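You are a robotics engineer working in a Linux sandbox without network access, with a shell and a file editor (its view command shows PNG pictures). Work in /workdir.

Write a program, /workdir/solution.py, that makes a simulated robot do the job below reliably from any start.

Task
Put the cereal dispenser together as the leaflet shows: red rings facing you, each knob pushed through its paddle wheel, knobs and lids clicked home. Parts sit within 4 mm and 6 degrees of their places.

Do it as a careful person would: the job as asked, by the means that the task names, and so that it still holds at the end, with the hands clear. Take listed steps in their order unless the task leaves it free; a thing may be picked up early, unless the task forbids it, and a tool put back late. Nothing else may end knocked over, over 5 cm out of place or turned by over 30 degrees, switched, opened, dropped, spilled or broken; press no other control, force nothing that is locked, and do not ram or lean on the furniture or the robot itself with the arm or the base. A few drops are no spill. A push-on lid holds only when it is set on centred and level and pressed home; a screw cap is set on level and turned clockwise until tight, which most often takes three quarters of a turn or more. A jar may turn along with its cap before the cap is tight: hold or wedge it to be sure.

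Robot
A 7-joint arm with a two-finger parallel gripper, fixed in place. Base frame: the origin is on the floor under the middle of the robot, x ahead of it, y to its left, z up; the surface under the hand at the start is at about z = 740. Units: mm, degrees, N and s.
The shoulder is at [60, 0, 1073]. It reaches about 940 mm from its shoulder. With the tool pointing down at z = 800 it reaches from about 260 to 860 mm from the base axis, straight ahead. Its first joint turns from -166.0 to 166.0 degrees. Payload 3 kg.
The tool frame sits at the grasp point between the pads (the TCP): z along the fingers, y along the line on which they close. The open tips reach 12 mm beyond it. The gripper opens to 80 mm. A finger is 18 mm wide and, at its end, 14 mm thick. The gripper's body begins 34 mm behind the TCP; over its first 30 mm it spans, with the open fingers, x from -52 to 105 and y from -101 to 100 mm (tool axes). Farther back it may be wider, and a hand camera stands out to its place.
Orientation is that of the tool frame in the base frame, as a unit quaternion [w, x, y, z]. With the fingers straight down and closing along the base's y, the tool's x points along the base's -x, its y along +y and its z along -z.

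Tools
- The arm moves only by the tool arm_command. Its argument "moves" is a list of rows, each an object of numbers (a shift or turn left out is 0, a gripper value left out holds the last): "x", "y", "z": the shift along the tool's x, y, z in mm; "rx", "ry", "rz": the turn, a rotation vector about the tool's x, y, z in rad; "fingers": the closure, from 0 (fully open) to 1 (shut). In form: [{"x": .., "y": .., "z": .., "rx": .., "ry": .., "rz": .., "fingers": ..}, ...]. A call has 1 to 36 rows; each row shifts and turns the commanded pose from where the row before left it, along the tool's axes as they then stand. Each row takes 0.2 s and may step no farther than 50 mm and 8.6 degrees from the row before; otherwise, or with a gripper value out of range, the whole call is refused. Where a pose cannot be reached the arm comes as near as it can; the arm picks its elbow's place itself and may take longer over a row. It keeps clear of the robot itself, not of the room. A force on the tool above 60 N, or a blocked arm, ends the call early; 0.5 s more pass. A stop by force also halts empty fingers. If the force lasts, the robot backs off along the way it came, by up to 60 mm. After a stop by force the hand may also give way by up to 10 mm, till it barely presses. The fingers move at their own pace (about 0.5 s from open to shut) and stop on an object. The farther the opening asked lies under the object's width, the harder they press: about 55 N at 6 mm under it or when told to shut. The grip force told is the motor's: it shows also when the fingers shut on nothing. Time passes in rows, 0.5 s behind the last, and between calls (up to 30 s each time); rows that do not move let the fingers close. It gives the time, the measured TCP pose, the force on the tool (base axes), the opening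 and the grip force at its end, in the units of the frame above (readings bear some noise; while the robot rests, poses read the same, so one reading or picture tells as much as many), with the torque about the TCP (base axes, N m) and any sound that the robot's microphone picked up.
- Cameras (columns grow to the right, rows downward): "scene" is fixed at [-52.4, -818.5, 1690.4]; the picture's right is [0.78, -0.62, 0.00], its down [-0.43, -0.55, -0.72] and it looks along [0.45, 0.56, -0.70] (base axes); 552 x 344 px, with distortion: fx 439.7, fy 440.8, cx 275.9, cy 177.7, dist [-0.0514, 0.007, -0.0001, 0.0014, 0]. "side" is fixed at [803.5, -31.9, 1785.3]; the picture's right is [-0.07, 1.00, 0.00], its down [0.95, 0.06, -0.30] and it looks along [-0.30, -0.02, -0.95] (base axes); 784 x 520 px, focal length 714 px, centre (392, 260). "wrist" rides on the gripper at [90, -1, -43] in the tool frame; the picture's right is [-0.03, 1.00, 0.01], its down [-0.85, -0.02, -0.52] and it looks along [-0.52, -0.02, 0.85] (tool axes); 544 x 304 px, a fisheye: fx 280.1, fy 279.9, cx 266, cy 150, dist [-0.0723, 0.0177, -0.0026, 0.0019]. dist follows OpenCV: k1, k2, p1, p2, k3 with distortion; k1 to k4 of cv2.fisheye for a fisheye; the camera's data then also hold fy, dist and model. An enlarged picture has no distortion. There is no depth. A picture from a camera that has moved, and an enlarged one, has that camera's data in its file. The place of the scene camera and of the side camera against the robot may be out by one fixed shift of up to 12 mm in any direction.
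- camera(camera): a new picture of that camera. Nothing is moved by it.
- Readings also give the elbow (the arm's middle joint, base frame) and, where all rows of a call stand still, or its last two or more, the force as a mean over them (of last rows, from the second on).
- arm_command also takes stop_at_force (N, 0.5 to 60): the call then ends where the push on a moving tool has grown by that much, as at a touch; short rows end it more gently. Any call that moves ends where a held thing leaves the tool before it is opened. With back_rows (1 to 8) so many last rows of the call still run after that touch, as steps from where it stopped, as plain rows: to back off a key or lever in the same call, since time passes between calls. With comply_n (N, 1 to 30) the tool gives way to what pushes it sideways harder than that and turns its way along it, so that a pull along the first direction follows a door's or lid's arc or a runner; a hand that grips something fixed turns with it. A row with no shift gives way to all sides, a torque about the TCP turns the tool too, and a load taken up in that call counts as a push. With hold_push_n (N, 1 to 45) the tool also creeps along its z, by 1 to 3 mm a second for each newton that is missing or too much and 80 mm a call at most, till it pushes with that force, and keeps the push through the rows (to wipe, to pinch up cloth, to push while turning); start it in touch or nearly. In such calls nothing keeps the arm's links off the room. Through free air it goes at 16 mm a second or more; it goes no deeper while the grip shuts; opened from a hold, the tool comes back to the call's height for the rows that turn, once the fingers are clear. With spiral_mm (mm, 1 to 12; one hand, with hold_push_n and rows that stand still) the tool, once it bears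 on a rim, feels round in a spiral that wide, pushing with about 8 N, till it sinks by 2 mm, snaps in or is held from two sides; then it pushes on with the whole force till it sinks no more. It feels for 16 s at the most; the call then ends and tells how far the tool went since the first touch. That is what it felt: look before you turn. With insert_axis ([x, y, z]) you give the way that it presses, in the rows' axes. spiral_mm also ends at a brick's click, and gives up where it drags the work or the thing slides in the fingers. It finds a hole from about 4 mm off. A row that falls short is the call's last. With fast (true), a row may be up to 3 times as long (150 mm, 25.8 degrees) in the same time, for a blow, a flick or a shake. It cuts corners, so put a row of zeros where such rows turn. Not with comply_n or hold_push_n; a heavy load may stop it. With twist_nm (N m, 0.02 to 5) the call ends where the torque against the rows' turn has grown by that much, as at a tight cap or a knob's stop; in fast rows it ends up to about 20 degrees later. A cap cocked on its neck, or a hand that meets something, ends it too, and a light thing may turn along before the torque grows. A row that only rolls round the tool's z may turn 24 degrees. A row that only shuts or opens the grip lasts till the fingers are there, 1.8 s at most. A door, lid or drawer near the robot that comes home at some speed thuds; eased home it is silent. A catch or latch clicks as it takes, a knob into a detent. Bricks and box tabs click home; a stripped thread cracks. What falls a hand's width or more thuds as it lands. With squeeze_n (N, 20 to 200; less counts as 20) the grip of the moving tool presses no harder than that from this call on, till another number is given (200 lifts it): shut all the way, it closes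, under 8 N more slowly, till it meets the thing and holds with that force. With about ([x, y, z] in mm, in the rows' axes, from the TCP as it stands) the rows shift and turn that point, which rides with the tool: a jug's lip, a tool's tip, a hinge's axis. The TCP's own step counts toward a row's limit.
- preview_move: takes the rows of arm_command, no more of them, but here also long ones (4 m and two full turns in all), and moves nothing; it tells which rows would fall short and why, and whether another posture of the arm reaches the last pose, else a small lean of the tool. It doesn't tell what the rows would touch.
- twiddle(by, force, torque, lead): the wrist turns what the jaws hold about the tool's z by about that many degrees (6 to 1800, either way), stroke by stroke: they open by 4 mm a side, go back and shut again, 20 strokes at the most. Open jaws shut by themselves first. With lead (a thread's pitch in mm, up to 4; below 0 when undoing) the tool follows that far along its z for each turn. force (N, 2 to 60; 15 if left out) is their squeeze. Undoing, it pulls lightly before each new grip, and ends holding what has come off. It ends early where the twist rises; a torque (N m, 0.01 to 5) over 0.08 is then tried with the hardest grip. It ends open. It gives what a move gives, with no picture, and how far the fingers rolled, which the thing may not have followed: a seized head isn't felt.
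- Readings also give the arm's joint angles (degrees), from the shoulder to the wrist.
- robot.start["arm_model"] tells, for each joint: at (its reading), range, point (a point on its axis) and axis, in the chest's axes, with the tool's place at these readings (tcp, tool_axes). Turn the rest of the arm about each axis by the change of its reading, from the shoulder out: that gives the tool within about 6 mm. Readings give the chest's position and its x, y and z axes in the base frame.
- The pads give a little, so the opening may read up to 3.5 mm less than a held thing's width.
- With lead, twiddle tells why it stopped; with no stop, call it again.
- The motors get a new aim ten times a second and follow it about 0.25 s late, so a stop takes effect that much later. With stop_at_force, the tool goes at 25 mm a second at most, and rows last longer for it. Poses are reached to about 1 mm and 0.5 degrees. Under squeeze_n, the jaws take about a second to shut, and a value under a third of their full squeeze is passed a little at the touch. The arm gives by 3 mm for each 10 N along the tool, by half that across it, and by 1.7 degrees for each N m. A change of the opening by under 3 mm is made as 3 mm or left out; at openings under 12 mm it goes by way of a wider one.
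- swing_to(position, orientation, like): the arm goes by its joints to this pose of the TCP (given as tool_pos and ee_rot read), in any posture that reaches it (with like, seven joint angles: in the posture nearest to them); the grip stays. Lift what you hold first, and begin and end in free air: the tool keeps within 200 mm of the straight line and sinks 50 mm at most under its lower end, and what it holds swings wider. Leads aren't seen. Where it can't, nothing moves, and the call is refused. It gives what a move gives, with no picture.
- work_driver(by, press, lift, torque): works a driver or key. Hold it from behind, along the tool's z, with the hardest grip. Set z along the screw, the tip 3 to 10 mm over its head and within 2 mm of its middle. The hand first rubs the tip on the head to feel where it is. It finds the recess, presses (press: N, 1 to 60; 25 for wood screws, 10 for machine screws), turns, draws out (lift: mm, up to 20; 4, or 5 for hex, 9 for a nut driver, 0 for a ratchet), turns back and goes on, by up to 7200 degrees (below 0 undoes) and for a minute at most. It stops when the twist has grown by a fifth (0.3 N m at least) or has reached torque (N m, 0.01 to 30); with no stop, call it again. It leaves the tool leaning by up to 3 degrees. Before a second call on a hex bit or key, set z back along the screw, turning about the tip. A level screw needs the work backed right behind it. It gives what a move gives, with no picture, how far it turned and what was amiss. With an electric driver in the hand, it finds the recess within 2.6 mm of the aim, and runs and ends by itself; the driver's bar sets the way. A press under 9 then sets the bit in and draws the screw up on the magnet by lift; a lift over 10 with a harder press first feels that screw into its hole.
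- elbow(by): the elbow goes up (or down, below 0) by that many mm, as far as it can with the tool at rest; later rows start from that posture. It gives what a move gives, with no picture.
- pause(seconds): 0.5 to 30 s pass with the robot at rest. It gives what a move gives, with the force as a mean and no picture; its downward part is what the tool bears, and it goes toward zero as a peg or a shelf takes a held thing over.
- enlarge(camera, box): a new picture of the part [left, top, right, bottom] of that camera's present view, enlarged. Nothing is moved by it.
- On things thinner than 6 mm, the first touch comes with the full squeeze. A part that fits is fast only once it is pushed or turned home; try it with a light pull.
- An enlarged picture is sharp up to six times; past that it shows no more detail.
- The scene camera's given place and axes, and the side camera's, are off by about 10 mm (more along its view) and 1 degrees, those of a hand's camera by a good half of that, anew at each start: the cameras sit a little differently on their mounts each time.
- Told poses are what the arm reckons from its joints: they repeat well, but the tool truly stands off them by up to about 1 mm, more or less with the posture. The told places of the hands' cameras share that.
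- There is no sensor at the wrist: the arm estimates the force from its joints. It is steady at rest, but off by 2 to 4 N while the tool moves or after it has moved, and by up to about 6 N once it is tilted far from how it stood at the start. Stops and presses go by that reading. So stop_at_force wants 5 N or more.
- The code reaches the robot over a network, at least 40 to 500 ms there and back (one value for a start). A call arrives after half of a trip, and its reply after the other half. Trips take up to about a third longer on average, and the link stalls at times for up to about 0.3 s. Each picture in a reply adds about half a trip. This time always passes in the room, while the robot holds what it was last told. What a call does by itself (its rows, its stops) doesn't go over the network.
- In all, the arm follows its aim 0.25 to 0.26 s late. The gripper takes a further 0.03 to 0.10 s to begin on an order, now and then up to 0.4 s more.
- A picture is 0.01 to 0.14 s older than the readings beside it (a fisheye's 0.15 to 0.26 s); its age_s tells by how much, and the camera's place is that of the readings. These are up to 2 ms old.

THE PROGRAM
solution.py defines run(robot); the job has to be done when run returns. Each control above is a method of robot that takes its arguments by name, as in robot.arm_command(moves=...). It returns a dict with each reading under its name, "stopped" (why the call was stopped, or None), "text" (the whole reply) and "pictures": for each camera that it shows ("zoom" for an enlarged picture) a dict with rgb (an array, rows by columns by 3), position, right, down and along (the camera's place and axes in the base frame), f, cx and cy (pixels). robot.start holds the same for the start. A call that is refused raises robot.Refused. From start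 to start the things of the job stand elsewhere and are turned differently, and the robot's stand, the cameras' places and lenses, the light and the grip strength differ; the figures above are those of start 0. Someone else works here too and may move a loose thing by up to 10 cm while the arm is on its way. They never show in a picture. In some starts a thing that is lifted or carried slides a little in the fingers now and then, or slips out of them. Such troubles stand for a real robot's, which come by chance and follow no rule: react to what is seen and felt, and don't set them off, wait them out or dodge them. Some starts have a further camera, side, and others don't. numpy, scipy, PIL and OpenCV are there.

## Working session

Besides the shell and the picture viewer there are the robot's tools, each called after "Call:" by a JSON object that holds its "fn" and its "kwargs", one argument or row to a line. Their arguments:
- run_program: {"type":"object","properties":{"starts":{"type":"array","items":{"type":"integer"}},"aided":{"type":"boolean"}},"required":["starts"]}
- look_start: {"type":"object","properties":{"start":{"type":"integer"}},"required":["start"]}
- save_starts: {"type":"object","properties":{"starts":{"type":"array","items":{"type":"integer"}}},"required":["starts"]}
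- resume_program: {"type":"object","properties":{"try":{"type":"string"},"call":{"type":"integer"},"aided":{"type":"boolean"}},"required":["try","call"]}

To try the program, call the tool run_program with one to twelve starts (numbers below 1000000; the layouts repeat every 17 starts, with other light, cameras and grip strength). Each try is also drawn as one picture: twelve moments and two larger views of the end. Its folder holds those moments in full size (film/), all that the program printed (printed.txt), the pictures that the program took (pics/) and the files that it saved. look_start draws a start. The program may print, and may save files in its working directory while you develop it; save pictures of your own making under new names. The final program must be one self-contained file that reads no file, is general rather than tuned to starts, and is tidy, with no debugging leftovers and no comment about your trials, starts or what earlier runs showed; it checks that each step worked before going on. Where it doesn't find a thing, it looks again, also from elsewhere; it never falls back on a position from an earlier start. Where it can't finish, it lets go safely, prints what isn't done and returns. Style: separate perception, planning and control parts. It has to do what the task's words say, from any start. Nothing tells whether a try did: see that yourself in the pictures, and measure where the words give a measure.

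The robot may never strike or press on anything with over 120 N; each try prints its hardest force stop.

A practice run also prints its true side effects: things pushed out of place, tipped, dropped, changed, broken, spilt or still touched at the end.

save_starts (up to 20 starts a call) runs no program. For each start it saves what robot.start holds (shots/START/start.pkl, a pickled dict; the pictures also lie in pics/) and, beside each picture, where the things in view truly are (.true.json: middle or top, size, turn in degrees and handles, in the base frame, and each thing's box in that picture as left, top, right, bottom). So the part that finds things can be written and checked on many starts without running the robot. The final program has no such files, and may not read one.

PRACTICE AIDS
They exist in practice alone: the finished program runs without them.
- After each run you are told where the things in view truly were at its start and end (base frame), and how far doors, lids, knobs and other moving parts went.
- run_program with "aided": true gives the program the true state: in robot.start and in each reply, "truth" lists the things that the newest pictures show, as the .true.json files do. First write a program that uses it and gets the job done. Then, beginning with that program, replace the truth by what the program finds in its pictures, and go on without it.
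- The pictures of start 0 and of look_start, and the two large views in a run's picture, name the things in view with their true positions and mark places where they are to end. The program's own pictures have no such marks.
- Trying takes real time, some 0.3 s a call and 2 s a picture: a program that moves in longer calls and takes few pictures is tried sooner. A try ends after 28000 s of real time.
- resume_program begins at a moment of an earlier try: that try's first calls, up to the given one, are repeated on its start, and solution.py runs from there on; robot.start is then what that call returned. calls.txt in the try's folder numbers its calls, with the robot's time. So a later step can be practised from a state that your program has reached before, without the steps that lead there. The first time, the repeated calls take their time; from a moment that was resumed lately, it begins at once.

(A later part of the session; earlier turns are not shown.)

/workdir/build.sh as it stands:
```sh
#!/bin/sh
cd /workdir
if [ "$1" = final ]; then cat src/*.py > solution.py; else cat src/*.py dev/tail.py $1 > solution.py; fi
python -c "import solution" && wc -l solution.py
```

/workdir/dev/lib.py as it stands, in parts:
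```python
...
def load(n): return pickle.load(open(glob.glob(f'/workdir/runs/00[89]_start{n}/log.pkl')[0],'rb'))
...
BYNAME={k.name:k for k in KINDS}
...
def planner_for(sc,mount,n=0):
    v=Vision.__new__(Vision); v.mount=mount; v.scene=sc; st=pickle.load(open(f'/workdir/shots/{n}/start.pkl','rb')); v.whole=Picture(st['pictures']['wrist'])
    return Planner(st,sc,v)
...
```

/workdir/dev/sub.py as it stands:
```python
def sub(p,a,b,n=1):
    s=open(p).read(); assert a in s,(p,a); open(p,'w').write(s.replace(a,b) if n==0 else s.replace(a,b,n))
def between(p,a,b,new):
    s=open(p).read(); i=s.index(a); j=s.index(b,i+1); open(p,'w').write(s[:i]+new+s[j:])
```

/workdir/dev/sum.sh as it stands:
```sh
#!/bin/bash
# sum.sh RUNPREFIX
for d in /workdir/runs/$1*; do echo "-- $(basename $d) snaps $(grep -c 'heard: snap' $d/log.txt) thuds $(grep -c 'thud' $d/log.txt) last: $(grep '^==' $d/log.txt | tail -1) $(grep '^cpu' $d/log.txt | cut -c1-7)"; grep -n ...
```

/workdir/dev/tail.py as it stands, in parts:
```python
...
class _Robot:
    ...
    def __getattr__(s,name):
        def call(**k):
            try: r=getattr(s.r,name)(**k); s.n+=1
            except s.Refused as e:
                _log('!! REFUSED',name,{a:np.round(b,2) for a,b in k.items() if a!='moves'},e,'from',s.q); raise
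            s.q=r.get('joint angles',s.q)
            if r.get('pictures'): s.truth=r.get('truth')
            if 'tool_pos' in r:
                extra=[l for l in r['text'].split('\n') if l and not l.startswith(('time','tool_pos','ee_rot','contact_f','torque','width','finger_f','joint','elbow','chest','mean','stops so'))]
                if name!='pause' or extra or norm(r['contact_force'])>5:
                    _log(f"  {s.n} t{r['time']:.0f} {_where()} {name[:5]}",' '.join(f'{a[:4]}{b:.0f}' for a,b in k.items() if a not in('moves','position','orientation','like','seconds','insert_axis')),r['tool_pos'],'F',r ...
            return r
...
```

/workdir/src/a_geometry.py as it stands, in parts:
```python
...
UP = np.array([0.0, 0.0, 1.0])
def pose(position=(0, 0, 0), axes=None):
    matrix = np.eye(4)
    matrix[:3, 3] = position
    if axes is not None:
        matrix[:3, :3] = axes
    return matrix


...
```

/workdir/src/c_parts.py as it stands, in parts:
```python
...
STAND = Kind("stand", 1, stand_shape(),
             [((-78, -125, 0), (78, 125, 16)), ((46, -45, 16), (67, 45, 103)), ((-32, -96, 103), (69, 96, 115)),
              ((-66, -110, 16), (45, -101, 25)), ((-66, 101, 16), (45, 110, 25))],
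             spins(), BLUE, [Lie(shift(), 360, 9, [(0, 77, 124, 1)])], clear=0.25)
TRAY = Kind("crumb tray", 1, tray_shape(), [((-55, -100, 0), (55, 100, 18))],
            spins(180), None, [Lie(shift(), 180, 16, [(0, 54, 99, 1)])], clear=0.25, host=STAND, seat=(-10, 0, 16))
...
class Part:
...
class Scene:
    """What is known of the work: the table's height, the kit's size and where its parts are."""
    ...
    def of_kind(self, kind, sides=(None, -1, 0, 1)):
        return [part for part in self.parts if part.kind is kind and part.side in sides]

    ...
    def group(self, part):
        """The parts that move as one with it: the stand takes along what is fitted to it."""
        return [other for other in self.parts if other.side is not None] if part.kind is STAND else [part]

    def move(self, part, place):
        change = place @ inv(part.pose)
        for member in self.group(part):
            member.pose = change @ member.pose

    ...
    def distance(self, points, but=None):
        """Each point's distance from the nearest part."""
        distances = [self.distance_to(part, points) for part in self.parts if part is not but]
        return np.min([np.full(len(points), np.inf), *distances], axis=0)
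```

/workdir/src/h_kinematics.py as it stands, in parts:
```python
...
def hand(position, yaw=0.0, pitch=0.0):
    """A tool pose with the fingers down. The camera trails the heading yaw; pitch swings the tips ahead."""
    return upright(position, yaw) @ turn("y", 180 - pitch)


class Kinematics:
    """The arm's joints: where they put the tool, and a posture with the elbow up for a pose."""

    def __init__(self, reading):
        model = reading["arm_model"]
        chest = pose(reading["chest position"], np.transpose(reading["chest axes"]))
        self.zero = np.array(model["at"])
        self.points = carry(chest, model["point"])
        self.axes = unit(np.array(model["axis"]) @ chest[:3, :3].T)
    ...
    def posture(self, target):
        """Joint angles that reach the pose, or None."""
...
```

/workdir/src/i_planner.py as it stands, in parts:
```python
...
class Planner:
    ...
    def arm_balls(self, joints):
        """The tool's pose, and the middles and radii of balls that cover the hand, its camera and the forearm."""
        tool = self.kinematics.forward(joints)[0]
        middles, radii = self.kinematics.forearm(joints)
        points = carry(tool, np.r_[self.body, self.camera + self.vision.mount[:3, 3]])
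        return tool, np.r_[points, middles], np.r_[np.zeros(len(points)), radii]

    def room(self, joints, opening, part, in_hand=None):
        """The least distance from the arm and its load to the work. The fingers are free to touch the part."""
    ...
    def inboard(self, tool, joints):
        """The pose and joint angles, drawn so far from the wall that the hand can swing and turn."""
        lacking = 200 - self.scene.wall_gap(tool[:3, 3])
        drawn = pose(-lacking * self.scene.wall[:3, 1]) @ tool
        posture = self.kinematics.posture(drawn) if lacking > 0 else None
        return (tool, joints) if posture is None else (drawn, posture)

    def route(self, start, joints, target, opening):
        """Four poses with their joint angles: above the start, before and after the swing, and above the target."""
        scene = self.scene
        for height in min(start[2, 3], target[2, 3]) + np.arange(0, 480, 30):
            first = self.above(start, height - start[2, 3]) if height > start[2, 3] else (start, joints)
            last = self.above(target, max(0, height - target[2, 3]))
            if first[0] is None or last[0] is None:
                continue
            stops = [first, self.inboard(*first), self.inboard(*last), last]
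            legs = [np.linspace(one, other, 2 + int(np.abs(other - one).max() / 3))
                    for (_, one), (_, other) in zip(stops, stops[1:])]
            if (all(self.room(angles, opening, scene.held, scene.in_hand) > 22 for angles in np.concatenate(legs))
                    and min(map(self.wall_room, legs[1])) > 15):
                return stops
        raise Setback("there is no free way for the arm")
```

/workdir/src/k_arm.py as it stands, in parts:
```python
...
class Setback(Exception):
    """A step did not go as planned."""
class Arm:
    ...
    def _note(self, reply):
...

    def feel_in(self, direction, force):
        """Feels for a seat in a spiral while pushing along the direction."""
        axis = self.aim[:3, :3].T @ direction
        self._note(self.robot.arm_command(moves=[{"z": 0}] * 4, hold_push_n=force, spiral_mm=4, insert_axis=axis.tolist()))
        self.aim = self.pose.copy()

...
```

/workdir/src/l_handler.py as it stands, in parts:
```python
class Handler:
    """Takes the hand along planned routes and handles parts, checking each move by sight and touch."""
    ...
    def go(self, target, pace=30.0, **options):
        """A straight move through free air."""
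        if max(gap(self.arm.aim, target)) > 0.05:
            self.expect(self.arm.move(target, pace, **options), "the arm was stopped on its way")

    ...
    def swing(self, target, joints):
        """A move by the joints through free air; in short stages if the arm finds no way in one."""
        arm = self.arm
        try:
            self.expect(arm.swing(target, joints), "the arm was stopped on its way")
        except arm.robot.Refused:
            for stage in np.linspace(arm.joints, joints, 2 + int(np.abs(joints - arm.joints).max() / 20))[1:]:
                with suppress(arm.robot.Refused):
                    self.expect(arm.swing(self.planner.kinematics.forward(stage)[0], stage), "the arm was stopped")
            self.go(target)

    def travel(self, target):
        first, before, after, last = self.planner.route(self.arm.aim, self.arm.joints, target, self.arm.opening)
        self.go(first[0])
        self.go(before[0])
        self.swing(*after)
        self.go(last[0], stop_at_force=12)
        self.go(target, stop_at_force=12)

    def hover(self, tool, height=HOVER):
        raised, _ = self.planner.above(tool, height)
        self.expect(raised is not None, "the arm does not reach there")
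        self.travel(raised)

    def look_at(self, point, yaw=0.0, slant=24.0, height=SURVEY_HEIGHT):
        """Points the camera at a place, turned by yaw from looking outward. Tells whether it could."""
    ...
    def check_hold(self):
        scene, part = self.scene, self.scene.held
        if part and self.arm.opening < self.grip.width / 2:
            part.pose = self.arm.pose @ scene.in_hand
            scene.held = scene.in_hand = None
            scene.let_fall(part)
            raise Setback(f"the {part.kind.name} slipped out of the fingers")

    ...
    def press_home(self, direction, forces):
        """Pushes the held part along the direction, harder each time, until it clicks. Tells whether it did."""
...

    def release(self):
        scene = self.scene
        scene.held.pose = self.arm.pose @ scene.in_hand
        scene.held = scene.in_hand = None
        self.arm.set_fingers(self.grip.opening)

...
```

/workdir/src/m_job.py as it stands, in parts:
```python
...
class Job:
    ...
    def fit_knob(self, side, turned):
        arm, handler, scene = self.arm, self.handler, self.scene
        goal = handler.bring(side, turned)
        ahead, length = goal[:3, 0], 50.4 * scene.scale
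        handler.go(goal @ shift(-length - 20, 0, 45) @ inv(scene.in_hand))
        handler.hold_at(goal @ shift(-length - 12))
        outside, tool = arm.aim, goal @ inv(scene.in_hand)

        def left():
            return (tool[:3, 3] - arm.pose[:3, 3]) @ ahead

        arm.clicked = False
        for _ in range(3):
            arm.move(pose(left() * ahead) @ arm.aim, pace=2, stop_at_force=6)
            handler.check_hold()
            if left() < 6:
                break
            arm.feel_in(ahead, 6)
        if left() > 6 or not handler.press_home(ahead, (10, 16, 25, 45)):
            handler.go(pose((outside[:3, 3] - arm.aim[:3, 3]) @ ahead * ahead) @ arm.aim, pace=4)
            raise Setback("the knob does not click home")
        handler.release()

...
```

```bash
cd /workdir && for r in 023_start6 031_start8; do echo "--- $r"; grep -n -m1 -B7 'SETBACK bring/sight' runs/$r/log.txt | cut -c1-170; done; cat dev/sub.py
```

```text
--- 023_start6
341-    o90 lid sup 0.63 [-0.4  2.   1.7  0.   0.  -0. ] at [ 703.  -241.6  735.9] 35.5
342-  415 t681 install/pick arm_c stop8 [703.4, -242.5, 762.6] F [0.4, -0.6, 2.2] w 31.7 
343-  416 t682 install/pick arm_c  [703.4, -242.8, 762.8] F [0.7, -1.4, 0.8] w 20.2 
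344-  417 t684 pick/rise arm_c  [703.1, -241.9, 807.6] F [1.7, -0.4, -2.1] w 20.2 
345-  418 t686 bring/travel arm_c  [703.4, -242.2, 958.0] F [3.1, 0.9, -1.2] w 20.2 
346-  419 t688 bring/travel swing  [627.7, -94.6, 1116.1] F [2.1, -0.5, -1.7] w 20.2 
347-    o91 hopper sup 0.44 [ 0.2 -0.3  1.3  0.   0.  -0. ] at [697.  -59.4 875.4] -8.9
348:!! SETBACK bring/sight the hopper is not where it was
--- 031_start8
420-  522 t989 fetch/pick arm_c  [749.0, 490.4, 865.4] F [-2.5, 0.2, 2.1] w 3.2 
421-  523 t990 pick/back_off arm_c  [749.2, 490.7, 909.3] F [-2.2, 0.8, -1.6] w 3.2 
422-  524 t993 bring/travel arm_c  [749.1, 490.6, 999.9] F [-1.9, -1.6, -0.3] w 3.2 
423-  525 t998 travel/swing swing  [561.6, 408.4, 1078.0] F [-0.8, 0.2, -0.4] w 3.2 
424-    o123 chute sup 0.75 [ 1.   0.7 -0.3  0.   0.  -0.2] at [558.4 293.7 833.9] 9.4
425-    o124 hopper* sup 0.37 [0.  0.2 0.1 0.3 0.2 0. ] at [557.2 363.9 944.5] -170.7
426-    o125 hopper* sup 0.40 [-0.1 -0.1  7.1 -0.1  0.1  0.2] at [554.2 362.5 938.5] -170.6
427:!! SETBACK bring/sight the hopper is not where it was
def sub(p,a,b,n=1):
    s=open(p).read(); assert a in s,(p,a); open(p,'w').write(s.replace(a,b) if n==0 else s.replace(a,b,n))
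def between(p,a,b,new):
    s=open(p).read(); i=s.index(a); j=s.index(b,i+1); open(p,'w').write(s[:i]+new+s[j:])
```

```bash
cd /workdir && cat > /tmp/e.py <<'E'
exec(open('dev/sub.py').read())
import glob
P=glob.glob('src/i_*')[0]; H=glob.glob('src/l_*')[0]; A=glob.glob('src/k_*')[0]; K=glob.glob('src/h_*')[0]
sub(K,'''class Kinematics:''','''def sweep(one, other, step):
    """The postures, so many degrees apart at most, through which the joints go from one to the other."""
    return np.linspace(one, other, 2 + int(np.abs(other - one).max() / step))


class Kinematics:''')
sub(P,'''    def route(self, start, joints, target, opening):''','''    def room_between(self, one, other, opening):
        """The least distance to the work on the way from one posture to the other."""
        return min(self.room(joints, opening, self.scene.held, self.scene.in_hand) for joints in sweep(one, other, 3))

    def can_swing(self, one, other, opening, margin):
        return (min(map(self.wall_room, sweep(one, other, 3))) > margin - 7
                and self.room_between(one, other, opening) > margin)

    def route(self, start, joints, target, opening):''')
between(P,'''            stops = [first, self.inboard''','''        raise Setback("there is no free way''','''            before, after = self.inboard(*first), self.inboard(*last)
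            if self.can_swing(before[1], after[1], opening, 22) and all(
                    self.room_between(one[1], other[1], opening) > 22 for one, other in ((first, before), (after, last))):
                return first, before, after, last
''')
sub(P,'''above the target."""
        scene = self.scene
''','''above the target."""
''')
sub(P,'if height > start[2, 3] else','if height > start[2, 3] + 1 else')
sub(H,'np.linspace(arm.joints, joints, 2 + int(np.abs(joints - arm.joints).max() / 20))[1:]','sweep(arm.joints, joints, 20)[1:]')
between(H,'''    def travel(self, target):''','''        self.swing(*after)''','''    def travel(self, target):
        """Goes up, across and down. The arm places its own elbow as it rises, so the swing is checked from there."""
        arm = self.arm
        for _ in range(12):
            first, before, after, last = self.planner.route(arm.aim, arm.joints, target, arm.opening)
            self.go(first[0])
            self.go(before[0])
            if abs(arm.joints[2]) > 30:
                arm.raise_elbow()
            if self.planner.can_swing(arm.joints, after[1], arm.opening, 16):
                break
        else:
            raise Setback("there is no free way for the arm")
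''')
sub(A,'''    def feel_in(self''','''    def raise_elbow(self):
        self._note(self.robot.elbow(by=200))

    def feel_in(self''')
sub('dev/tail.py',"'w',r['width'],","'w',r['width'],(f'q3={s.q[2]:.0f}' if abs(s.q[2])>15 else ''),")
E
python3 /tmp/e.py && ./build.sh
```

```text
1816 solution.py
```

Call:
{"fn": "run_program", "kwargs": {
  "starts": [40]
}}

```text
start 40: the program ran to its end; ended at 753 s after 468 calls; force stops 0; side effects: none; picture: runs/034_start40/film.png
truly, at the start (base frame, mm): dispenser stand middle [701.0, -6.0, 788.0], turned -99.0 degrees; crumb tray middle [521.0, 13.0, 743.0], turned -72.0 degrees; chute middle [498.0, 170.0, 763.0], turned -74.0 degrees; paddle wheel middle [600.0, 409.0, 763.0], turned 102.0 degrees; clear hopper middle [866.0, 278.0, 798.0], turned -139.0 degrees; chute middle [484.0, 317.0, 763.0], turned -91.0 degrees; paddle wheel middle [609.0, 334.0, 763.0], turned 99.0 degrees; clear hopper middle [698.0, 351.0, 798.0], turned 102.0 degrees; wing knob middle [466.0, -126.0, 742.0], turned -79.0 degrees; square lid middle [702.0, -242.0, 750.0], turned 125.0 degrees; wing knob middle [459.0, -241.0, 742.0], turned -67.0 degrees; square lid middle [592.0, -194.0, 750.0], turned 167.0 degrees; wheel rest middle [608.0, 372.0, 741.0], turned -78.0 degrees
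truly, at the end (base frame, mm): dispenser stand middle [701.0, -6.0, 788.0], turned -99.0 degrees; crumb tray middle [691.0, -5.0, 758.0], turned -99.0 degrees; chute middle [695.0, -58.0, 852.0], turned -99.0 degrees; paddle wheel middle [712.0, 45.0, 867.0], turned 81.0 degrees; clear hopper middle [711.0, 45.0, 936.0], turned 171.0 degrees; chute middle [711.0, 45.0, 852.0], turned -99.0 degrees; paddle wheel middle [695.0, -58.0, 867.0], turned 81.0 degrees; clear hopper middle [695.0, -58.0, 936.0], turned 81.0 degrees; wing knob middle [695.0, 48.0, 868.0], turned -99.0 degrees; square lid middle [695.0, -58.0, 1008.0], turned 171.0 degrees; wing knob middle [679.0, -56.0, 868.0], turned -99.0 degrees; square lid middle [711.0, 45.0, 1008.0], turned 171.0 degrees
The dispenser is put together.
```

```bash
cd /workdir && dev/sum.sh 034 && grep -n 'q3=\|elbow\|^== wing' runs/034_start40/log.txt | cut -c1-190 | head -50
```

```text
-- 034_start40 snaps 4 thuds 0 last: == lid -1 cpu 80.
224:== wing knob 1
226:  282 t429 travel/swing swing  [465.7, -138.4, 862.3] F [3.2, -0.3, 0.3] w 79.9 q3=40 
227:  283 t431 hover/travel arm_c stop12 [441.1, -130.7, 832.2] F [2.5, -1.0, 0.5] w 79.9 q3=37 
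229:  286 t433 fetch/pick arm_c  [441.2, -130.8, 832.3] F [2.6, -1.1, 0.3] w 50.2 q3=37 
230:  287 t436 pick/creep arm_c stop8 [441.4, -131.2, 787.7] F [5.8, -0.8, -0.6] w 50.2 q3=24 
231:  288 t437 pick/sight pause  [441.4, -131.4, 788.0] F [5.8, -1.1, -0.7] w 50.2 q3=24 
235:  292 t444 pick/back_off arm_c  [441.5, -130.8, 792.4] F [1.4, -1.1, -1.2] w 38.6 q3=26 
236:  293 t446 bring/travel arm_c  [441.2, -131.8, 882.9] F [3.8, -1.0, -0.2] w 38.6 q3=91 
237:  294 t448 bring/travel elbow by200 [441.5, -131.1, 882.6] F [4.7, -0.2, 0.0] w 38.6 q3=102 out of reach, approached as far as the arm can: row 1
238:  295 t449 bring/travel arm_c  [441.2, -131.3, 913.3] F [3.3, -2.7, -0.2] w 38.6 q3=111 
239:  296 t450 bring/travel elbow by200 [441.2, -131.2, 912.8] F [4.1, -2.4, 0.8] w 38.6 q3=117 out of reach, approached as far as the arm can: row 1
240:  297 t451 bring/travel arm_c  [441.1, -131.0, 943.1] F [5.2, 0.7, -1.5] w 38.6 q3=118 
241:  298 t452 bring/travel elbow by200 [441.1, -131.4, 942.7] F [3.6, -0.9, -0.5] w 38.6 q3=136 out of reach, approached as far as the arm can: row 1
242:  299 t453 bring/travel arm_c  [441.0, -131.7, 957.6] F [2.8, -1.3, -2.2] w 38.6 q3=134 
243:  300 t454 bring/travel elbow by200 [441.1, -131.8, 957.5] F [2.9, -1.0, -2.0] w 38.6 q3=134 out of reach, approached as far as the arm can: row 1
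261:== wing knob -1
263:  319 t492 travel/swing swing  [457.1, -263.4, 893.0] F [4.1, 0.3, -0.3] w 79.9 q3=-50 
264:  320 t495 hover/travel arm_c stop12 [435.6, -251.2, 832.6] F [3.8, -0.7, 0.4] w 79.9 q3=-41 
266:  323 t498 fetch/pick arm_c  [435.7, -251.1, 832.8] F [3.6, -0.5, 0.5] w 49.8 q3=-41 
267:  324 t500 pick/creep arm_c stop8 [436.4, -250.2, 787.3] F [3.7, 0.3, -1.3] w 49.8 q3=-31 
269:  327 t505 fetch/pick arm_c stop8 [436.3, -250.5, 746.9] F [7.1, -1.4, -1.3] w 49.8 q3=-24 
270:  328 t506 fetch/pick arm_c  [436.3, -250.5, 746.9] F [7.1, -1.6, -1.3] w 38.6 q3=-24 
271:  329 t508 pick/back_off arm_c  [436.8, -250.1, 791.7] F [3.4, 0.1, -1.9] w 38.6 q3=-34 
272:  330 t511 bring/travel arm_c  [514.7, -295.6, 942.0] F [5.5, 1.3, -1.0] w 38.6 q3=-50 
273:  331 t512 bring/travel elbow by200 [514.5, -295.6, 941.7] F [5.1, 1.3, -0.9] w 38.6 q3=-50 out of reach, approached as far as the arm can: row 1
```

```bash
cd /workdir && cat > /tmp/e.py <<'E'
exec(open('dev/sub.py').read())
import glob
H=glob.glob('src/l_*')[0]; A=glob.glob('src/k_*')[0]
sub(H,'''            if abs(arm.joints[2]) > 30:
                arm.raise_elbow()
''','')
sub(A,'''    def raise_elbow(self):
        self._note(self.robot.elbow(by=200))

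''','')
E
python3 /tmp/e.py && ./build.sh
cat > /tmp/kn.py <<'E'
import re,glob,numpy as np
for d in sorted(glob.glob('/workdir/runs/03[134]_start*')+glob.glob('/workdir/runs/02[1367]_start*')):
    L=open(d+'/log.txt').read().split('\n'); out=[]; p0=None; y=[]
    for i,l in enumerate(L):
        m=re.search(r'\[([-\d., ]+)\] F \[([-\d., ]+)\]',l)
        if not m: continue
        p=np.array(eval(m.group(1))); F=np.array(eval(m.group(2)))
        if 'hold_at/creep' in l: p0,F0=p,F; seq=[]
        if 'fit_knob' in l and 'stop' in l and p0 is not None:
            u=(p-p0)/np.linalg.norm(p-p0); seq.append(f'{np.linalg.norm(p-p0):.1f}/{(F0-F)@u:.0f}')
            if 'snap' in l: out.append(' '.join(seq)+'*')
        if 'install/fit_tray' in l and 'stop7' in l: y.append(f'{np.hypot(*(F-Fp)[:2]):.0f}')
        Fp=F
    if out: print(d[14:],'tray',y,' | '.join(out)[:200])
E
python3 /tmp/kn.py
```

```text
1811 solution.py
021_start1 tray ['0'] 59.7/3* | 59.5/-0*
021_start15 tray ['1'] 57.6/-1 58.7/1*
021_start2 tray ['2'] 66.4/1* | 65.4/0*
021_start4 tray ['0'] 61.3/4* | 60.9/3*
021_start8 tray ['1'] 65.4/0* | 64.4/2*
023_start3 tray ['6'] 63.5/4* | 63.5/2*
023_start6 tray ['2'] 59.8/2* | 59.7/1*
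023_start9 tray ['0'] 59.8/3* | 58.6/2*
026_start5 tray ['6'] 64.7/2* | 65.2/5*
027_start11 tray ['2'] 61.7/2* | 62.0/2*
027_start12 tray ['2'] 60.9/1* | 61.1/0*
027_start13 tray ['0'] 63.6/2*
027_start15 tray ['2'] 56.5/-0 59.4/1* | 57.6/-1 58.2/-1 63.0/1*
027_start7 tray ['2'] 66.0/2* | 65.1/3*
031_start10 tray ['2'] 63.5/2 64.8/2* | 63.1/2 64.5/2*
031_start13 tray ['0'] 63.5/3 64.2/4* | 63.0/1*
031_start14 tray ['2'] 59.4/1 61.4/2* | 59.1/1 61.3/3*
031_start16 tray ['5'] 64.4/1 71.1/5* | 66.9/1*
031_start34 tray ['1'] 62.5/3* | 61.8/-1*
031_start8 tray ['1'] 65.6/4* | 65.4/1*
033_start35 tray ['2'] 58.8/3* | 59.0/1*
033_start36 tray ['2'] 64.8/1 66.1/2* | 65.3/3*
033_start38 tray ['1'] 61.5/-1* | 60.5/3*
033_start39 tray ['0'] 64.8/3* | 64.7/3*
033_start40 tray ['1'] 58.7/0*
033_start41 tray ['3'] 65.2/1 71.8/5* | 67.9/3*
033_start43 tray ['3'] 58.8/5* | 60.2/2*
033_start45 tray ['1'] 62.6/4* | 62.8/1*
033_start46 tray ['2'] 62.0/3* | 61.7/1 63.0/1*
033_start54 tray ['2'] 62.6/1* | 63.7/2*
034_start40 tray ['1'] 58.2/-1* | 58.7/1*
```

```bash
cd /workdir && cat > /tmp/e.py <<'E'
exec(open('dev/sub.py').read())
import glob
H=glob.glob('src/l_*')[0]; J=glob.glob('src/m_*')[0]
sub(H,'''    def release(self):''','''    def tap_home(self, direction):
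        """Pushes briskly, so that work which slides under a slow push is backed by its own mass."""
        arm = self.arm
        for run_up, beyond in ((12, 5), (20, 8), (25, 10)):
            if not arm.clicked:
                touching = arm.aim
                self.go(pose(-run_up * direction) @ touching, pace=4)
                arm.move(pose(beyond * direction) @ touching, pace=45)
                self.check_hold()
                arm.move(arm.pose, pace=4)
        return arm.clicked

    def release(self):''')
sub(J,'not handler.press_home(ahead, (10, 16, 25, 45)):','not (handler.press_home(ahead, [11]) or handler.tap_home(ahead)):')
E
python3 /tmp/e.py
cat > /tmp/x.py <<'E'

_ph=Handler.press_home
Handler.press_home=lambda self,d,f: self.arm.clicked if len(f)==1 else _ph(self,d,f)
E
./build.sh /tmp/x.py
```

```text
1826 solution.py
```

Call:
{"fn": "run_program", "kwargs": {
  "starts": [41,16]
}}

```text
start 41: the program ran to its end; ended at 675 s after 447 calls; force stops 0; side effects: none; picture: runs/035_start41/film.png
truly, at the start (base frame, mm): dispenser stand middle [736.0, 99.0, 804.0], turned -107.0 degrees; crumb tray middle [542.0, 179.0, 753.0], turned -98.0 degrees; chute middle [546.0, 341.0, 775.0], turned -88.0 degrees; paddle wheel middle [727.0, 381.0, 775.0], turned 58.0 degrees; clear hopper middle [894.0, 298.0, 815.0], turned 8.0 degrees; chute middle [585.0, 488.0, 775.0], turned -96.0 degrees; paddle wheel middle [681.0, 310.0, 775.0], turned 58.0 degrees; clear hopper middle [798.0, 493.0, 815.0], turned 159.0 degrees; wing knob middle [517.0, -5.0, 752.0], turned -117.0 degrees; square lid middle [757.0, -226.0, 761.0], turned 165.0 degrees; wing knob middle [501.0, -131.0, 752.0], turned -97.0 degrees;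 square lid middle [634.0, -158.0, 761.0], turned -89.0 degrees
truly, at the end (base frame, mm): dispenser stand middle [745.0, 95.0, 804.0], turned -106.0 degrees; crumb tray middle [734.0, 100.0, 770.0], turned -107.0 degrees; chute middle [731.0, 37.0, 876.0], turned -108.0 degrees; paddle wheel middle [731.0, 37.0, 894.0], turned 72.0 degrees; clear hopper middle [731.0, 37.0, 972.0], turned -17.0 degrees; chute middle [765.0, 152.0, 876.0], turned -107.0 degrees; paddle wheel middle [766.0, 152.0, 894.0], turned 73.0 degrees; clear hopper middle [764.0, 151.0, 972.0], turned 73.0 degrees; wing knob middle [746.0, 157.0, 894.0], turned -107.0 degrees; square lid middle [731.0, 37.0, 1054.0], turned 163.0 degrees; wing knob middle [713.0, 43.0, 894.0], turned -108.0 degrees; square lid middle [764.0, 151.0, 1054.0], turned -107.0 degrees
The dispenser is put together.

start 16: the program ran to its end; ended at 838 s after 527 calls; force stops 0; side effects: none; picture: runs/035_start16/film.png
truly, at the start (base frame, mm): dispenser stand middle [563.0, -120.0, 802.0], turned -98.0 degrees; crumb tray middle [391.0, -66.0, 750.0], turned -91.0 degrees; chute middle [359.0, 114.0, 773.0], turned -103.0 degrees; paddle wheel middle [520.0, 216.0, 773.0], turned -125.0 degrees; clear hopper middle [655.0, 153.0, 813.0], turned -97.0 degrees; chute middle [380.0, 244.0, 773.0], turned -91.0 degrees; paddle wheel middle [469.0, 147.0, 773.0], turned -124.0 degrees; clear hopper middle [704.0, 285.0, 813.0], turned -23.0 degrees; wing knob middle [368.0, -232.0, 749.0], turned -102.0 degrees; square lid middle [563.0, -384.0, 758.0], turned 170.0 degrees; wing knob middle [406.0, -310.0, 749.0], turned -90.0 degrees; square lid middle [359.0, -406.0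, 758.0], turned -94.0 degrees; thumb nut middle [320.0, -516.0, 749.0], turned -56.0 degrees; thumb nut middle [396.0, -518.0, 749.0], turned -121.0 degrees; long roller middle [470.0, -597.0, 768.0], turned 82.0 degrees; axle keeper middle [353.0, -632.0, 759.0], turned -130.0 degrees
truly, at the end (base frame, mm): dispenser stand middle [569.0, -121.0, 802.0], turned -98.0 degrees; crumb tray middle [558.0, -120.0, 767.0], turned -98.0 degrees; chute middle [581.0, -62.0, 875.0], turned -98.0 degrees; paddle wheel middle [582.0, -62.0, 893.0], turned -98.0 degrees; clear hopper middle [562.0, -183.0, 973.0], turned -98.0 degrees; chute middle [563.0, -182.0, 875.0], turned -98.0 degrees; paddle wheel middle [564.0, -183.0, 893.0], turned 82.0 degrees; clear hopper middle [581.0, -63.0, 973.0], turned -98.0 degrees; wing knob middle [561.0, -59.0, 894.0], turned -98.0 degrees; square lid middle [562.0, -183.0, 1056.0], turned 173.0 degrees; wing knob middle [544.0, -180.0, 894.0], turned -98.0 degrees; square lid middle [581.0, -63.0, 1056.0], turned -9.0 degrees
Setback: the lid is not where it was.
The dispenser is put together.
```

```bash
cd /workdir && dev/sum.sh 035; for d in runs/035*; do echo $d; grep -n 'fit_knob\|tap_home\|^== wing\|^== hop\|chute sup' $d/log.txt | sed -n '/== wing/,$p' | cut -c1-150 | head -32; done
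```

```text
-- 035_start16 snaps 4 thuds 0 last: == lid -1 cpu 112
253:!! REFUSED swing_to {'position': array([ 550.4, -245.2,  952.9]), 'orientation': array([-0. ,  1. , -0.1, 
339:pick/sight the lid is not where it was
-- 035_start41 snaps 4 thuds 0 last: == lid -1 cpu 91.
runs/035_start16
214:== wing knob 1
227:    o60 chute sup 0.64 [ 0.2 -0.1 -0.5  0.   0.   0.4] at [580.  -62.1 843.8] -8.2
230:  292 t448 install/fit_knob arm_c  [457.4, -44.2, 944.2] F [1.7, 1.7, -0.6] w 44.7  
235:  297 t461 install/fit_knob arm_c stop6 [532.3, -55.0, 899.0] F [-2.2, 2.0, -2.6] w 44.7  heard: snap
236:  298 t462 fit_knob/release arm_c  [532.9, -55.2, 899.7] F [-0.2, 2.1, -1.0] w 55.7  
241:== wing knob -1
261:    o67 chute sup 0.71 [ 0.4 -0.5  0.3  0.   0.  -0.2] at [ 563.1 -182.2  844.1] -7.9
264:  326 t506 install/fit_knob arm_c  [441.8, -165.5, 944.0] F [0.3, 1.5, -0.3] w 44.7  
269:  331 t519 install/fit_knob arm_c stop6 [516.4, -175.7, 898.3] F [-1.9, 2.2, -1.5] w 44.7  heard: snap
270:  332 t520 fit_knob/release arm_c  [517.6, -176.5, 899.5] F [0.6, 1.2, -0.2] w 55.7  
275:== hopper -1
287:    o74 chute sup 0.73 [ 0.3  0.3  0.1  0.   0.  -0.3] at [ 563.5 -181.9  844.2] -8.2
302:== hopper 1
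316:    o82 chute sup 0.79 [ 0.3  0.6  0.5  0.   0.  -0. ] at [580.4 -61.5 844.4] -8.2
runs/035_start41
205:== wing knob 1
218:    o60 chute sup 0.62 [ 0.5 -0.1  0.2  0.   0.  -0.5] at [763.2 152.9 845.3] -17.6
221:  283 t416 install/fit_knob arm_c  [646.6, 189.6, 944.0] F [0.7, 0.6, 1.6] w 43.8  
226:  288 t429 install/fit_knob arm_c stop6 [716.5, 167.5, 899.1] F [-0.2, 1.0, 1.2] w 43.8  heard: snap
227:  289 t430 fit_knob/release arm_c  [716.7, 167.8, 898.9] F [1.2, 1.3, 1.3] w 54.9  
232:== wing knob -1
245:    o67 chute sup 0.70 [0.2 0.2 0.2 0.  0.  0.1] at [727.1  39.  845.6] -17.7
248:  311 t457 install/fit_knob arm_c  [611.4, 75.9, 945.3] F [1.6, -0.3, 1.1] w 43.8  
253:  316 t469 install/fit_knob arm_c stop6 [681.6, 53.5, 900.8] F [-0.9, 0.4, 1.7] w 43.8  
254:  317 t470 fit_knob/tap_home arm_c  [670.8, 57.2, 900.2] F [1.3, 0.0, 1.4] w 43.8  
255:  318 t471 fit_knob/tap_home arm_c  [686.0, 51.3, 899.8] F [-1.1, 2.0, -0.1] w 43.8  heard: snap
256:  319 t471 fit_knob/tap_home arm_c  [686.0, 51.4, 899.9] F [-0.8, 1.8, -0.4] w 43.8  
257:  320 t472 fit_knob/release arm_c  [686.3, 51.4, 900.3] F [-0.2, 1.1, 1.2] w 54.9  
262:== hopper -1
274:    o74 chute sup 0.66 [ 4.1 -0.3 -0.6  0.   0.   0.1] at [730.9  37.4 845. ] -17.6
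289:== hopper 1
303:    o82 chute sup 0.80 [ 0.8 -0.3  0.1  0.   0.   1.1] at [763.9 152.4 845.5] -16.5
```

```bash
cd /workdir && cat dev/t_plan.py | head -20; cat > /tmp/t.py <<'E'
exec(open('/workdir/dev/lib.py').read())
d=pickle.load(open('/workdir/runs/034_start40/fits.pkl','rb')); mount=d['pics'][-1]['mount']
for run in sorted(glob.glob('/workdir/runs/03[1345]_start*'))+glob.glob('/workdir/runs/027_start1[125]')+glob.glob('/workdir/runs/023_start9'):
    r=pickle.load(open(run+'/fits.pkl','rb'))['pics'][-1]
    sc=Scene(); sc.scale=r['scale']; sc.table=r['table']; sc.parts=[Part(BYNAME[n],P,s) for n,P,s in r['others']]
    if not sc.of_kind(STAND): continue
    pl=planner_for(sc,mount); st=sc.of_kind(STAND)[0]; tray=sc.of_kind(TRAY)[0]; o=[]
    for pitch in (20,28,36):
        T=st.pose@hand((-64*sc.scale-11,0,16*sc.scale+18),0,pitch); q=pl.kinematics.posture(T); qb=pl.kinematics.posture(pose(-70*st.pose[:3,0]+25*UP)@T)
        if q is None: o.append('noIK'); continue
        _,m,rr=pl.arm_balls(q); o.append(f'{(sc.distance(m,tray)-rr).min():.0f}/tab{(m[:,2]-rr).min()-sc.table:.0f}/{"ok" if qb is not None else "noback"}')
    print(run[14:],round(sc.scale,2),st.pose[:2,3].round(),o)
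E
python3 /tmp/t.py; sed -n '/def is_seated/,/^$/p' src/g_*
```

```text
exec(open('/workdir/dev/lib.py').read())
ends=pickle.load(open('dev/ends.pkl','rb')); ends[3]=turn('z',-9)@shift(y=668)
for n in map(int,sys.argv[1:]):
    cal=pickle.load(open('dev/cal.pkl','rb'))[n]; t0=time.time()
    sc=true_scene(load(n)['truth']); st=sc.parts[0]; st.side=0; pl=planner_for(sc,cal['mount']@cal['E'],n); sc.wall=ends[n]; sc.note_layout()
    o=f'{n:2d}'
    if abs(heading(st.pose))>90: o+=' turn '+str(bool(pl.plan_fitting([st],st.pose@turn('z',180)))); st.pose=st.pose@turn('z',180)
    for k in KINDS[1:]:
        o+=' |'+k.name[-5:]
        for side in ((0,) if k.count==1 else (1,-1) if k in(KNOB,LID) else (-1,1)):
            goal=sc.seat(k,side)@shift(-50*(k is TRAY))
            try:
                for _ in range(4):
                    plan=pl.plan_fitting(sc.of_kind(k,[None]),goal)
                    if plan: break
                    (p,g,tu),spot=pl.plan_making_room(sc.of_kind(k,[None])[0],goal); p.pose=spot; o+=' MOVE-'+p.kind.name[-4:]
                if not plan: raise Setback('noplan')
                part,g,tu=plan; A=part.pose@g.tool; B=shift(z=g.drop)@goal@tu@g.tool
                rs=[min(pl.room(q:=pl.kinematics.posture(X),g.opening,part),pl.wall_room(q)) for X in (A,B)]
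                o+=f" p{np.degrees(np.arcsin(-A[2,0])):.0f}{'R' if g.drop>9 else ''}({rs[0]:.0f},{rs[1]:.0f})".replace('p-0','').replace('p0','')
031_start10 1.03 [670. 229.] ['4/tab29/ok', '16/tab14/ok', '26/tab0/ok']
031_start13 1.01 [594.  80.] ['4/tab28/ok', '13/tab15/noback', 'noIK']
031_start14 0.96 [781.  71.] ['2/tab27/ok', '11/tab13/ok', '20/tab-1/ok']
031_start16 1.08 [ 570. -121.] ['5/tab29/ok', '-22/tab15/ok', '11/tab1/ok']
031_start34 1.01 [ 602. -104.] ['4/tab29/ok', '-25/tab15/ok', '11/tab1/ok']
031_start8 1.07 [564. 232.] ['3/tab29/ok', '17/tab15/noback', 'noIK']
033_start35 0.94 [700. 112.] ['0/tab27/ok', '11/tab13/ok', '4/tab-1/ok']
033_start36 1.07 [522. 241.] ['5/tab30/ok', '19/tab16/noback', 'noIK']
033_start38 0.98 [693.  71.] ['4/tab28/ok', '12/tab14/ok', '7/tab-0/ok']
033_start39 1.05 [624. 183.] ['4/tab29/ok', '16/tab15/ok', 'noIK']
033_start40 0.94 [753.  69.] ['0/tab27/ok', '11/tab13/ok', '18/tab-1/ok']
033_start41 1.07 [741.  98.] ['5/tab29/ok', '18/tab15/ok', '28/tab1/ok']
033_start43 0.93 [552.  95.] ['0/tab28/ok', '-24/tab13/ok', '6/tab-1/noback']
033_start45 1.01 [656. -86.] ['4/tab28/ok', '13/tab14/ok', '10/tab-0/ok']
033_start46 0.97 [664.  15.] ['2/tab28/ok', '10/tab13/ok', '8/tab-1/ok']
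033_start54 1.01 [744. -12.] ['4/tab29/ok', '13/tab14/ok', '24/tab1/ok']
034_start40 0.94 [700.  -5.] ['0/tab28/ok', '12/tab13/ok', '8/tab-1/ok']
035_start16 1.08 [ 569. -121.] ['4/tab29/ok', '-24/tab15/ok', '11/tab1/ok']
035_start41 1.06 [741.  97.] ['5/tab29/ok', '18/tab15/ok', '28/tab1/ok']
027_start11 1.01 [653. -87.] ['5/tab29/ok', '14/tab14/ok', '11/tab0/ok']
027_start12 0.97 [665.  16.] ['3/tab28/ok', '11/tab13/ok', '8/tab-1/ok']
027_start15 0.93 [522. 120.] ['0/tab27/ok', '9/tab13/noback', 'noIK']
023_start9 0.94 [552.  96.] ['0/tab27/ok', '-26/tab13/ok', '6/tab-1/noback']
    def is_seated(self, part):
        """Looks whether the part sits where it is meant to. Its distance from the camera is the least certain."""
        picture = self.snap_part(part)
        support, found = self.measure(part, [picture], SEATED)
        middle = self.scene.middle(part)
        offset = carry(found @ inv(part.pose), middle) - middle
        view = unit(middle - (picture.tool @ self.mount)[:3, 3])
        return support > part.kind.clear and norm(offset - 0.5 * (offset @ view) * view) < 3.5 and gap(found, part.pose)[1] < 4.5
```

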